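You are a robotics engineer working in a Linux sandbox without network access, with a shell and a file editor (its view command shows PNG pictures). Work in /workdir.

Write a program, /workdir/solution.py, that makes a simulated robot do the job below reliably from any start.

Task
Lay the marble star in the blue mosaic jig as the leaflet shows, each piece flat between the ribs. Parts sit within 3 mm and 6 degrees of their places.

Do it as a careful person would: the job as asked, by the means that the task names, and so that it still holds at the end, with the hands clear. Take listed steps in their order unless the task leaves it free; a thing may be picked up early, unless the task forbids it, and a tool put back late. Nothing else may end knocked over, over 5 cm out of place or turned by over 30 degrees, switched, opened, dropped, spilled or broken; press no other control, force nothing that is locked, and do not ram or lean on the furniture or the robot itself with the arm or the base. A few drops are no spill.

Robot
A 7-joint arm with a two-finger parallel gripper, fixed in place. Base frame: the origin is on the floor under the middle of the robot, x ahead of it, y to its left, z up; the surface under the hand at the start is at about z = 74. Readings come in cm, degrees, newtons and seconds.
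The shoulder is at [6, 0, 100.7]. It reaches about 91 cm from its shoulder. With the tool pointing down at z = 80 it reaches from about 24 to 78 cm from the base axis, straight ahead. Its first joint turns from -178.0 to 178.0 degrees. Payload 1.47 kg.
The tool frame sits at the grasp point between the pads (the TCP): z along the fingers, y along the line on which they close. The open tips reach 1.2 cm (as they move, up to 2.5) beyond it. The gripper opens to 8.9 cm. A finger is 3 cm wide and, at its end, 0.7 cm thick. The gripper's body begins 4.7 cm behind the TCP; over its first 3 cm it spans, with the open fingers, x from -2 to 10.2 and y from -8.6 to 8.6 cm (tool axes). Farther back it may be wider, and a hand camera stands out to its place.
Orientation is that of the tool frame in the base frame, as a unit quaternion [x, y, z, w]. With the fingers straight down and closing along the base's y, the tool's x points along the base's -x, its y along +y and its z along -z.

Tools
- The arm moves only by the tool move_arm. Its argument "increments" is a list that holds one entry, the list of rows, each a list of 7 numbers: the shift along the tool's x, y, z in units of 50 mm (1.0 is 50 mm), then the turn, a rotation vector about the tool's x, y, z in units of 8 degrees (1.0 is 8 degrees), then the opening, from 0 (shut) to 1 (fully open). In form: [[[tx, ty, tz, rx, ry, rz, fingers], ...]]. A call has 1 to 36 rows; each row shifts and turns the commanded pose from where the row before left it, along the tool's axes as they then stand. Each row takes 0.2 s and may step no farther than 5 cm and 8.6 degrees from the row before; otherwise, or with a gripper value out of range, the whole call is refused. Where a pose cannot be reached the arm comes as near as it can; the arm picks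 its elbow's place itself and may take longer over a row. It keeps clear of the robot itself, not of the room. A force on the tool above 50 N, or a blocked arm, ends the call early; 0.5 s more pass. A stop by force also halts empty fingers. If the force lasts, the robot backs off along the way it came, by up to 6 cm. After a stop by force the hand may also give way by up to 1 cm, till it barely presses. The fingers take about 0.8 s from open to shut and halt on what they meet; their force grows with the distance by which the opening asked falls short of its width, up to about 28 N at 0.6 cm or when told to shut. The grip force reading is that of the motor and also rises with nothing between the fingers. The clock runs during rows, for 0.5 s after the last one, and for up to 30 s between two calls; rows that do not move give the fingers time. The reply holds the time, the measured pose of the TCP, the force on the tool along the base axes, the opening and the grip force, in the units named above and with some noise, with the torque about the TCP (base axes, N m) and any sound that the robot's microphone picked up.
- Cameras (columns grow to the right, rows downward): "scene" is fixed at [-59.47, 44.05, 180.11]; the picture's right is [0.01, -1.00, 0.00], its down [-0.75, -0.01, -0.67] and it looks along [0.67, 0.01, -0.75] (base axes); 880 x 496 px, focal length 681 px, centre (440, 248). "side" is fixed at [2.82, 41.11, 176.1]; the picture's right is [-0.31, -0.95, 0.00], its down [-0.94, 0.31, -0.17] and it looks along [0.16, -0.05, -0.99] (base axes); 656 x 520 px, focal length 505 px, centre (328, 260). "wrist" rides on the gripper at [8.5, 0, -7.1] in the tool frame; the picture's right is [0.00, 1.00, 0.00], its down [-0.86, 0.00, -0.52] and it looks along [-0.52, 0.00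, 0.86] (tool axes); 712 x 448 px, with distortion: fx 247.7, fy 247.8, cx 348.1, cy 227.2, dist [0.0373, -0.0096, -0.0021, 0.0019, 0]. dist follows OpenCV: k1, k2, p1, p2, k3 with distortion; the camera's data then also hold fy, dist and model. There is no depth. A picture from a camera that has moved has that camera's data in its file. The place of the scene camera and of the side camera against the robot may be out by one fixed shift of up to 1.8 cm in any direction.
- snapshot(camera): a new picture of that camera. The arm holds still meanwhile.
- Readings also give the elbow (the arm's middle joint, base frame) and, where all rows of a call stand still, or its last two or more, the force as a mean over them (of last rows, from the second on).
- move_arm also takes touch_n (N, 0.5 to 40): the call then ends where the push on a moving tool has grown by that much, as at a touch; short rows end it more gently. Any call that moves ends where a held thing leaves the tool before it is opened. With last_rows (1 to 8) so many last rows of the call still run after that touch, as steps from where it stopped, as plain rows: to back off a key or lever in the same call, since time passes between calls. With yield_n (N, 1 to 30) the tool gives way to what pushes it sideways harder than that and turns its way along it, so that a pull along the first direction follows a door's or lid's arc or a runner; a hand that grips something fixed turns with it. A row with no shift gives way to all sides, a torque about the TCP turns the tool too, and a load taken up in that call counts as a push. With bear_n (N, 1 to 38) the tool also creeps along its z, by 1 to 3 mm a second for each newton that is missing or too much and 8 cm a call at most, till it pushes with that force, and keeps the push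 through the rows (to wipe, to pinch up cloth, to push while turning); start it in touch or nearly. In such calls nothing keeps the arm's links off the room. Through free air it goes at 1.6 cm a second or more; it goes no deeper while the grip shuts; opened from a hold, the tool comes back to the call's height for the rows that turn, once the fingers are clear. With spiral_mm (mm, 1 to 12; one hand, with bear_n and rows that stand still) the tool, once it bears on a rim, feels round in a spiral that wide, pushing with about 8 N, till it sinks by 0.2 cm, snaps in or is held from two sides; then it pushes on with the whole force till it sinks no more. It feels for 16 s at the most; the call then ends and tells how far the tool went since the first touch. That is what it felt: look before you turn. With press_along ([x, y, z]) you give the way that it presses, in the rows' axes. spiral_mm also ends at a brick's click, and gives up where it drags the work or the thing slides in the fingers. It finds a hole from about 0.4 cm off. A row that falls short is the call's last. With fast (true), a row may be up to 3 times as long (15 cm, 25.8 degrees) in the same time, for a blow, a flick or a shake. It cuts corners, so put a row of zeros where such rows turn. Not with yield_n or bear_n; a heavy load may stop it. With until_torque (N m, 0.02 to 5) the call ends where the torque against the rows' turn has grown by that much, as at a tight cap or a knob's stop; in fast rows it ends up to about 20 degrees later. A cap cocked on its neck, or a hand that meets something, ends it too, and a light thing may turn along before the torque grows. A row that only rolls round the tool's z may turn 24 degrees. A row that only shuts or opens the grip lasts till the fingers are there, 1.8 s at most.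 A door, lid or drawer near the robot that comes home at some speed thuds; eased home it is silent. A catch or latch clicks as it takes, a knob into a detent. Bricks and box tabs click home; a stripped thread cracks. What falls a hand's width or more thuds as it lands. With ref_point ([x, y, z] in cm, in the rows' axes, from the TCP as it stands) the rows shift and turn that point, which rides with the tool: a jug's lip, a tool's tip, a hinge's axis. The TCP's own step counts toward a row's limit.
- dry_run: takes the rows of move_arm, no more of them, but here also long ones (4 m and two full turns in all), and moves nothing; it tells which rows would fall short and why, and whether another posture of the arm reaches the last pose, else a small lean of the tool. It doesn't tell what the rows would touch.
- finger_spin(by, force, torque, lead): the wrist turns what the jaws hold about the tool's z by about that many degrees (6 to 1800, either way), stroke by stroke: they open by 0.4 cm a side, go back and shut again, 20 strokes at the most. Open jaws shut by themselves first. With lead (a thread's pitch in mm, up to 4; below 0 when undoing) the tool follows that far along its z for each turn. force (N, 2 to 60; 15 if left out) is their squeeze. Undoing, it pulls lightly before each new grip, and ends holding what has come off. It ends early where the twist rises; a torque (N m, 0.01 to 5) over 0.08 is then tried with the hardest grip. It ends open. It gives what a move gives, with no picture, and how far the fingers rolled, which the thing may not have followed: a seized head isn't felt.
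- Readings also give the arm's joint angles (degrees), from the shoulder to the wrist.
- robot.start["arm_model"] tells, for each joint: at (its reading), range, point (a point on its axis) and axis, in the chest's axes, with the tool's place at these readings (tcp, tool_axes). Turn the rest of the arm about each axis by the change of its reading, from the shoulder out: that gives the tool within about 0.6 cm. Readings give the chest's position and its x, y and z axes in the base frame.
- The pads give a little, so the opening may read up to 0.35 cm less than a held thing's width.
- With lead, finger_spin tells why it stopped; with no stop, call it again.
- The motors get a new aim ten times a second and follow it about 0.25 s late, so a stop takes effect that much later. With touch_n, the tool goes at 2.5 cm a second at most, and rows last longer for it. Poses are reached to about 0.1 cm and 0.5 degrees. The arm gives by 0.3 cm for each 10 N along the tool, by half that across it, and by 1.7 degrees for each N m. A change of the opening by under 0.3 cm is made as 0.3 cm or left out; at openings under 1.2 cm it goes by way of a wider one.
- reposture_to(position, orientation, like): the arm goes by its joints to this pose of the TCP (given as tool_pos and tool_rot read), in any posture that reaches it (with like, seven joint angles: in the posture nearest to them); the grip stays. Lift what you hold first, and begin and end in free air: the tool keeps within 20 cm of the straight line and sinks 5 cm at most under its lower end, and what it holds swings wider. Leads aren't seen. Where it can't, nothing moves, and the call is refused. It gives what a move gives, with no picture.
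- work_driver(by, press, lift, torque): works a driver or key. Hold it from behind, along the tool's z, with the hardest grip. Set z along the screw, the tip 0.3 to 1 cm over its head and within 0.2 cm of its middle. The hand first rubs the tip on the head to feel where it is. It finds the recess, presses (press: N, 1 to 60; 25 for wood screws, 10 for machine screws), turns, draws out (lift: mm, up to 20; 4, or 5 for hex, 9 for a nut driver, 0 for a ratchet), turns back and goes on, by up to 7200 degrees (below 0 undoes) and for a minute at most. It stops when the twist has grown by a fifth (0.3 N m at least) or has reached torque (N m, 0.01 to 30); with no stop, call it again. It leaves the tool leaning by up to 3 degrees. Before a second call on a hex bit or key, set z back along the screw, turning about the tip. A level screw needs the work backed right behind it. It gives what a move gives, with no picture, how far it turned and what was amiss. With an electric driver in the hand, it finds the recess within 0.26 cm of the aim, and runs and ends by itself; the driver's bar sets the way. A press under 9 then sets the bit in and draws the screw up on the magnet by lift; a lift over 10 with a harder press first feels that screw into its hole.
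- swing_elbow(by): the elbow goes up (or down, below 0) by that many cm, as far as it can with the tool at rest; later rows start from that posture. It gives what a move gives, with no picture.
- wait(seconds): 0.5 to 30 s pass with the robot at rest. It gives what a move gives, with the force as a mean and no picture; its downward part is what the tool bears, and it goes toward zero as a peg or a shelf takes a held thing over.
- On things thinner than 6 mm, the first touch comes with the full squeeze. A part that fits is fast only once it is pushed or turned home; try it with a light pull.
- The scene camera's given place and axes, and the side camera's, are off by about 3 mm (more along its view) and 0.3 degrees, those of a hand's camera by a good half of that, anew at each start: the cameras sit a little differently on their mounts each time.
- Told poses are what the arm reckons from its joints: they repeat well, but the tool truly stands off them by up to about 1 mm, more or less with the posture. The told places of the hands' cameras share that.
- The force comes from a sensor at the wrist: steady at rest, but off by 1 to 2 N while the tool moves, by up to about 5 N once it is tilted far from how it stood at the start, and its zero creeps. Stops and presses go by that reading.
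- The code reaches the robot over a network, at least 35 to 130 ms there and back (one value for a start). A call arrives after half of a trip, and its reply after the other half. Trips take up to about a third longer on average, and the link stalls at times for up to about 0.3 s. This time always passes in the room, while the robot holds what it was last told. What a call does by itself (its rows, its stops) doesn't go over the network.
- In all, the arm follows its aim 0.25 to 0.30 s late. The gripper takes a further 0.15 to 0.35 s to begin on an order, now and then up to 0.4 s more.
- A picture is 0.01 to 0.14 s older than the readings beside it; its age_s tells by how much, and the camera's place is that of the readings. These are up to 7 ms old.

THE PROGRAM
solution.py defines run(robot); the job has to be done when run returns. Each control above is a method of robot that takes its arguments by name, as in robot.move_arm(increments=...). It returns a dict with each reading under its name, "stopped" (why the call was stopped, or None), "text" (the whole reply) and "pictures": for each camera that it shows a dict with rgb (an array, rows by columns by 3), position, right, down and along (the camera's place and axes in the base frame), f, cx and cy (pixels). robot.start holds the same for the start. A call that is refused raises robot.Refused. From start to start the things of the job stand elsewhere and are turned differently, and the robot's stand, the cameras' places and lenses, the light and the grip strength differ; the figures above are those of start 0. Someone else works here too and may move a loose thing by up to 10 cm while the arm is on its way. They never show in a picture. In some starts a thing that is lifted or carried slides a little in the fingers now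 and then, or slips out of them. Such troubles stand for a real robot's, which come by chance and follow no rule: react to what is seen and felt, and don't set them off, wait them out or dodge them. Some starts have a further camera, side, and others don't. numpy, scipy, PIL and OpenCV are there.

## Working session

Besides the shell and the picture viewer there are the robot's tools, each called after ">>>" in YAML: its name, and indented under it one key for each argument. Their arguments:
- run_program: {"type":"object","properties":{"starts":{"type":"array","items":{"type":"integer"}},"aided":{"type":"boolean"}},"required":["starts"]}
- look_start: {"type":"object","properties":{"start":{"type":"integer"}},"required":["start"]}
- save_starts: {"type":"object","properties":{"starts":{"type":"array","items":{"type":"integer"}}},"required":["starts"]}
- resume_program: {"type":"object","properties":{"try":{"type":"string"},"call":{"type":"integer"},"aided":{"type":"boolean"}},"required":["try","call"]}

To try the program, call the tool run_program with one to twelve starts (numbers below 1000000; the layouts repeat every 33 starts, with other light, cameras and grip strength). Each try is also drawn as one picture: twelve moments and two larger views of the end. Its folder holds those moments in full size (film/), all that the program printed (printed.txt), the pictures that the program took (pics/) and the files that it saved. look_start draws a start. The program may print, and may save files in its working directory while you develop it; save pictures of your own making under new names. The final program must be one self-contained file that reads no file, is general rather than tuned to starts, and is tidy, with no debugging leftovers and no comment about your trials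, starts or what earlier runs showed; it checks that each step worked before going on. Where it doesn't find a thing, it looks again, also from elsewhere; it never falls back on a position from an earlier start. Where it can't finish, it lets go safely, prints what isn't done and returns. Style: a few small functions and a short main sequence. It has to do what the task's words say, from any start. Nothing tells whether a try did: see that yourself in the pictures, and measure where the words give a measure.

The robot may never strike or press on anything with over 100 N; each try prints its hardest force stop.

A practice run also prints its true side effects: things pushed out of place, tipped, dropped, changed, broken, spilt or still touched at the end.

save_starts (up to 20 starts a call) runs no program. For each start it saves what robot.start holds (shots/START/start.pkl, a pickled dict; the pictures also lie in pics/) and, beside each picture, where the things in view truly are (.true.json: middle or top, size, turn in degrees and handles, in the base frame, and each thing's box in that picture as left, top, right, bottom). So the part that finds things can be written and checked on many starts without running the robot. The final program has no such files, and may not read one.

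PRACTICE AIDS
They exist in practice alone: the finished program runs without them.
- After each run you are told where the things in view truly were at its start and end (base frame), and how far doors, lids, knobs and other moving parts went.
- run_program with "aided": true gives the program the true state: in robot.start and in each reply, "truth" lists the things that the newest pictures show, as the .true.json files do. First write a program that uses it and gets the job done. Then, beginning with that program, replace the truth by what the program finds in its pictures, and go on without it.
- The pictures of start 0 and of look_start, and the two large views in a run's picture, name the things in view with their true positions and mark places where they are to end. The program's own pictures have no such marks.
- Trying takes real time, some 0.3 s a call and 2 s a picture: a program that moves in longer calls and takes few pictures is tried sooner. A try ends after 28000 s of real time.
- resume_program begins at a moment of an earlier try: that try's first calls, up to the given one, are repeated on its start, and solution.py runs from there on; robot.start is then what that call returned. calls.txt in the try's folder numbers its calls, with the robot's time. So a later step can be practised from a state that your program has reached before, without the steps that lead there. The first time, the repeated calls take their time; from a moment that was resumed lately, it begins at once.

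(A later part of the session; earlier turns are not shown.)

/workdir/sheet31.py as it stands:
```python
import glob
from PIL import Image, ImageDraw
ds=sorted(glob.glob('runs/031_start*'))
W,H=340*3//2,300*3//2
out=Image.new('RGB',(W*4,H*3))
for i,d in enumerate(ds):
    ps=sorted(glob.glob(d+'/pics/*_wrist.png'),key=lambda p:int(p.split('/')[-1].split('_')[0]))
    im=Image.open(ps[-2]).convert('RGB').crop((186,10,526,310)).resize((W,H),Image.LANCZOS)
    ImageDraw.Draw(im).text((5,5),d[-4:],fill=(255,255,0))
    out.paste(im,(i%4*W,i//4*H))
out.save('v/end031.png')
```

```bash
cd /workdir && python - <<'E'
import re
s=open('meas.py').read()
new='''END = {
3003:"37.1 44.0 158;30.5 50.5 112;30.6 41.3 67;34.4 41.3 113;27.8 47.8 157;36.9 47.7 23;34.3 50.6 -113;27.9 44.0 -158;27.3 51.2 135;27.2 40.6 -135;37.7 51.2 45;37.8 40.8 -45;32.4 55.1 135;41.7 45.8 135;23.2 45.9 136;32.5 36.7 -45",
3006:"48.5 4.2 -68;48.4 -5.1 67;52.3 -5.0 -68;52.3 4.1 -113;45.9 -2.4 -157;54.9 -2.3 -21;55.0 1.5 23;45.7 1.5 157;50.4 6.9 90;50.4 -7.9 -90;43.0 -0.5 -180;57.8 -0.4 0;43.9 6.0 -91;56.9 -7.0 -89;56.9 6.0 90;43.9 -7.0 89",
3009:"34.1 44.9 67;40.7 51.4 22;40.6 47.5 -22;34.1 53.9 112;31.4 51.3 158;31.4 47.6 22;37.9 54.0 -112;38.0 44.8 -67;41.2 44.3 -45;30.8 54.6 135;30.8 44.3 -135;41.2 54.7 45;26.8 49.4 -134;36.0 40.2 -45;36.0 58.6 135;45.3 49.4 136",
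3012:"44.1 37.0 -22;44.1 40.8 23;41.4 43.5 -113;34.9 36.9 22;37.6 34.2 67;37.6 43.4 112;34.9 40.7 157;41.5 34.2 112;34.3 44.1 135;34.3 33.6 -136;44.7 33.6 -45;44.7 44.0 46;30.4 38.9 -135;48.8 38.8 -45;39.5 29.5 -45;39.6 48.1 45",
3015:"55.0 21.4 -158;45.8 21.4 -22;52.3 14.8 -68;48.5 14.9 -113;45.8 17.7 22;55.1 17.6 -22;48.5 24.1 -67;52.4 24.1 -113;57.8 19.4 0;43.1 19.4 180;50.5 12.1 -90;50.4 26.9 91;56.9 26.0 179;43.9 13.0 -1;57.0 13.0 90;43.8 26.0 -180",
3018:"57.3 9.9 -68;60.0 12.5 158;50.8 12.6 23;53.6 9.9 -112;53.5 19.1 -67;50.7 16.5 -22;59.8 16.3 23;57.3 19.2 -113;48.1 14.4 180;62.8 14.5 -1;55.5 7.1 -91;55.5 21.9 90;49.0 7.9 90;61.9 21.0 -91;48.8 21.0 90;62.0 7.9 0",
3021:"47.6 40.5 157;45.0 37.8 -67;41.2 37.9 67;47.7 44.3 22;38.4 44.2 -23;38.5 40.5 22;44.9 47.0 68;41.2 47.0 -68;48.3 47.5 45;37.9 47.6 134;48.3 37.2 -45;37.7 37.2 -135;33.9 42.4 45;43.0 33.2 -45;52.4 42.3 135;43.1 51.6 136",
3024:"24.3 51.4 -22;24.3 47.5 23;30.8 54.0 68;33.5 51.3 22;33.5 47.5 157;30.8 44.8 112;26.9 44.8 67;27.0 54.1 113;23.8 54.7 136;23.7 44.3 -135;34.1 54.7 44;34.2 44.2 -45;38.2 49.4 45;28.9 58.6 -45;19.7 49.4 -44;28.9 40.3 45",
3027:"48.5 9.0 113;52.3 9.0 -113;55.0 6.4 22;45.8 6.4 -23;45.8 2.6 -158;48.4 -0.2 -112;52.4 -0.1 -68;55.0 2.6 -22;57.8 4.5 0;50.4 -2.9 -90;50.5 11.9 90;43.0 4.5 180;57.0 11.0 -90;43.8 11.0 0;56.9 -2.1 90;43.8 -2.0 0",
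3030:"48.5 24.1 113;48.5 14.9 -112;45.8 17.6 22;45.9 21.4 -23;55.0 21.4 23;52.4 24.2 68;52.3 14.8 -67;55.0 17.6 158;43.0 19.5 -180;50.4 26.9 90;50.4 12.1 -90;57.8 19.4 0;57.0 26.0 -1;43.8 26.0 -90;56.9 13.0 -91;43.9 13.0 179",
}
'''
open('meas32.py','w').write(re.sub(r'END = \{.*?\n\}\n',lambda m:new,s,flags=re.S))
E
python meas32.py
for k in "slipped out" "sits on a rib" "failed; looking"; do echo "$k: last ten $(cat runs/032_start*/printed.txt | grep -c "$k"), all 24 $(cat runs/03[012]_start*/printed.txt | grep -c "$k")"; done
sed -e 's/031/032/g' sheet31.py > sheet32.py && python sheet32.py; cmp solution.py final_v3.py && echo same
```

```text
3003 cells 16 centre [ 32.46  45.91 -44.83] worst mm 2.1 worst deg 0.8
3006 cells 16 centre [50.39 -0.46  0.07] worst mm 1.2 worst deg 1.4
3009 cells 16 centre [ 36.02  49.43 -44.94] worst mm 1.4 worst deg 0.9
3012 cells 16 centre [ 39.53  38.83 -45.06] worst mm 1.1 worst deg 1.1
3015 cells 16 centre [50.42 19.49  0.08] worst mm 1.3 worst deg 1.1
3018 cells 16 centre [55.41 14.48  0.19] worst mm 2.4 worst deg 1.2
3021 cells 16 centre [ 43.07  42.39 -45.2 ] worst mm 1.5 worst deg 1.2
3024 cells 16 centre [ 28.91  49.44 -45.12] worst mm 1.1 worst deg 1.1
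3027 cells 16 centre [50.4   4.47 -0.14] worst mm 1.1 worst deg 0.6
3030 cells 16 centre [50.41 19.49 -0.1 ] worst mm 1.2 worst deg 0.9
slipped out: last ten 5, all 24 17
sits on a rib: last ten 7, all 24 14
failed; looking: last ten 4, all 24 9
same
```

View /workdir/v/end032.png

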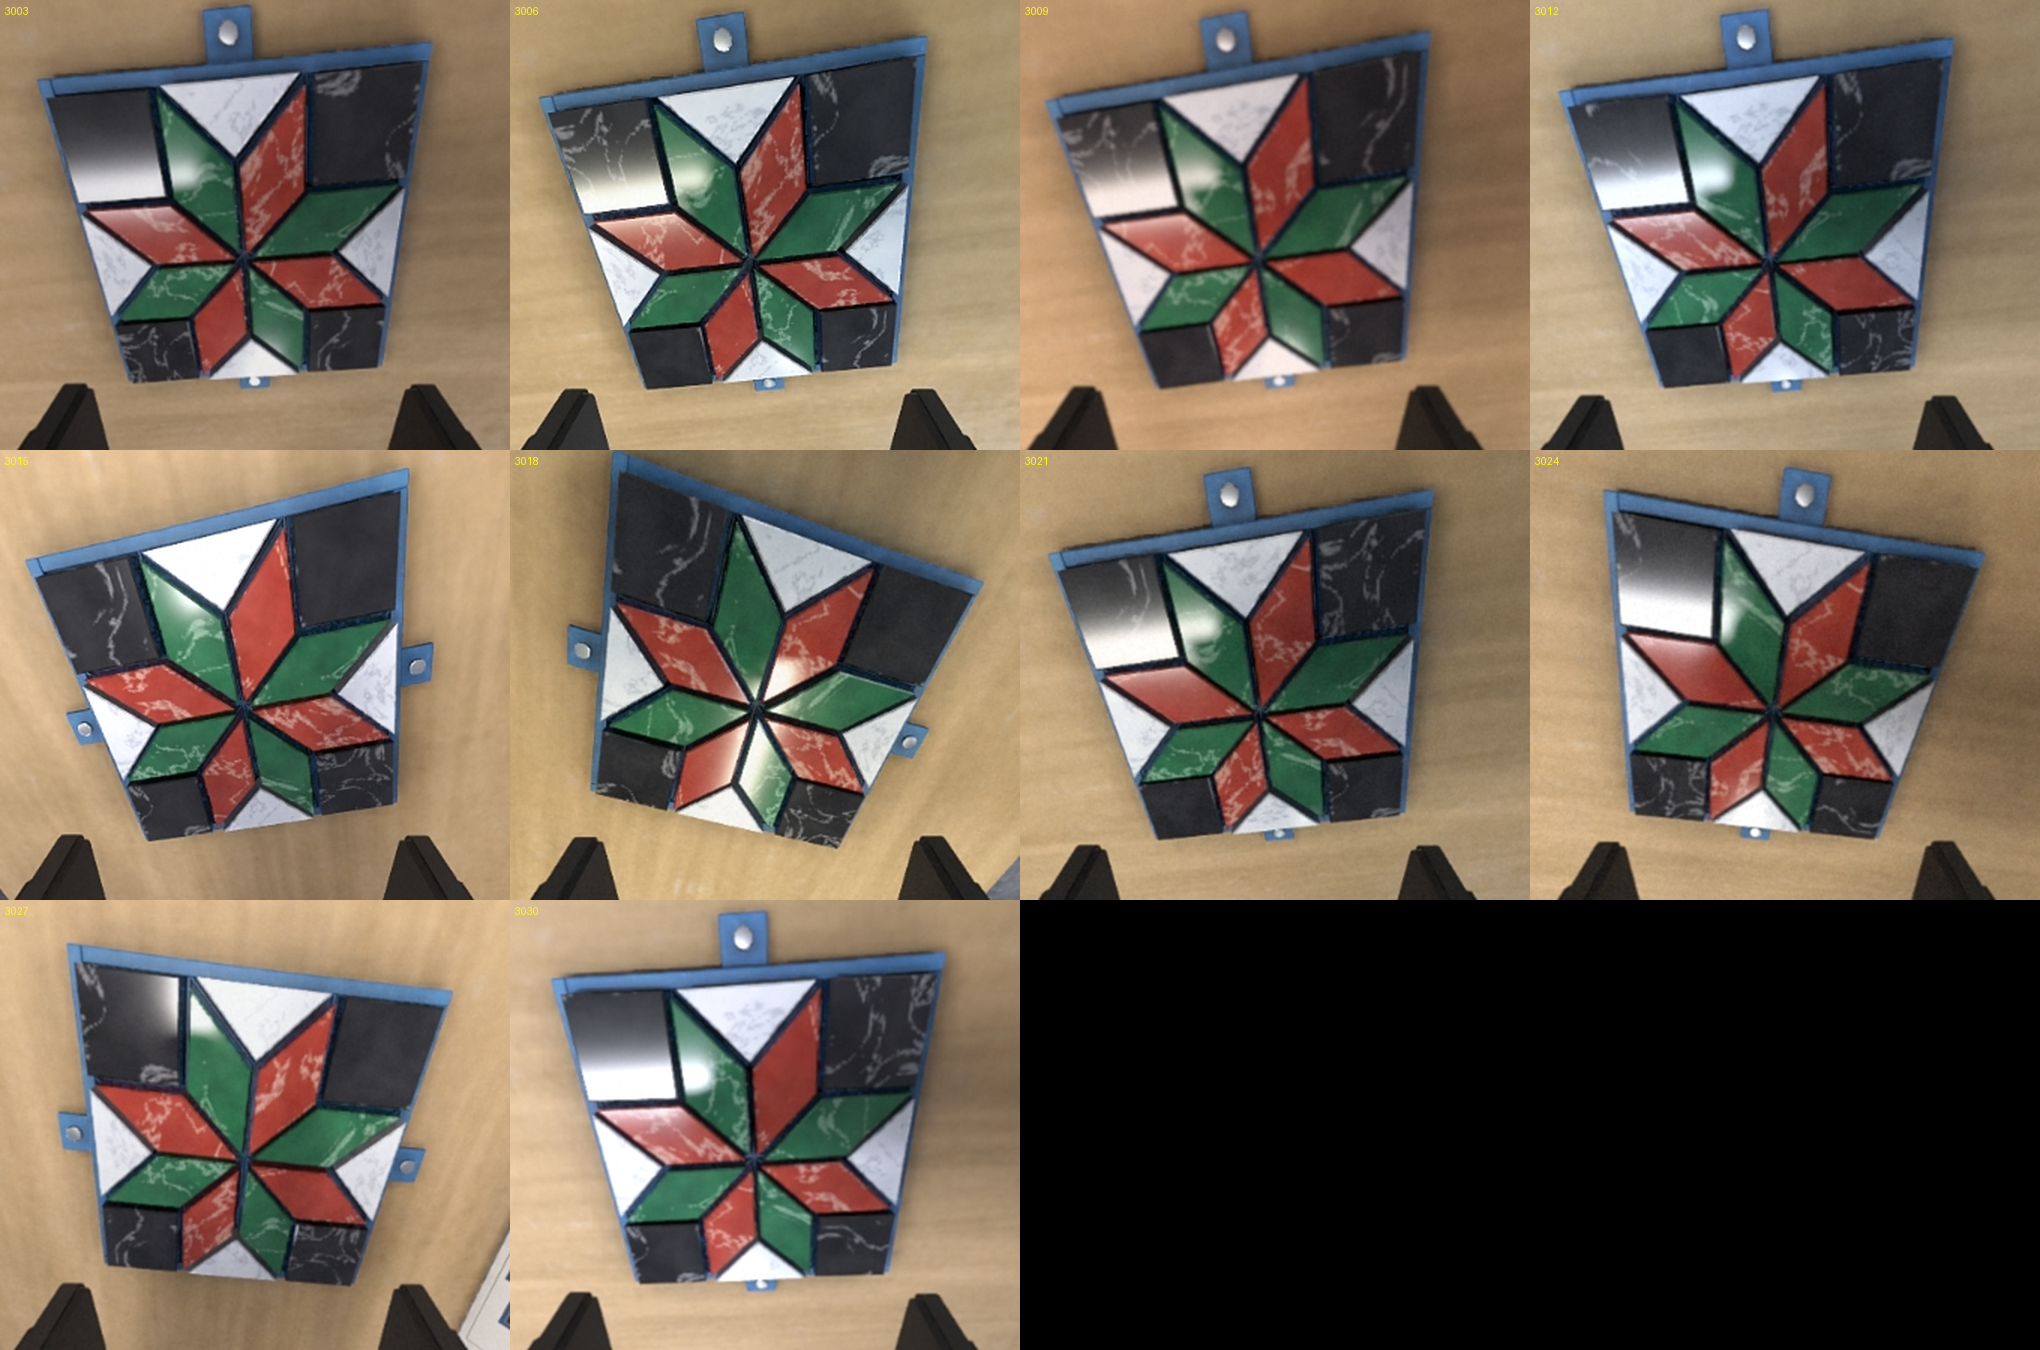

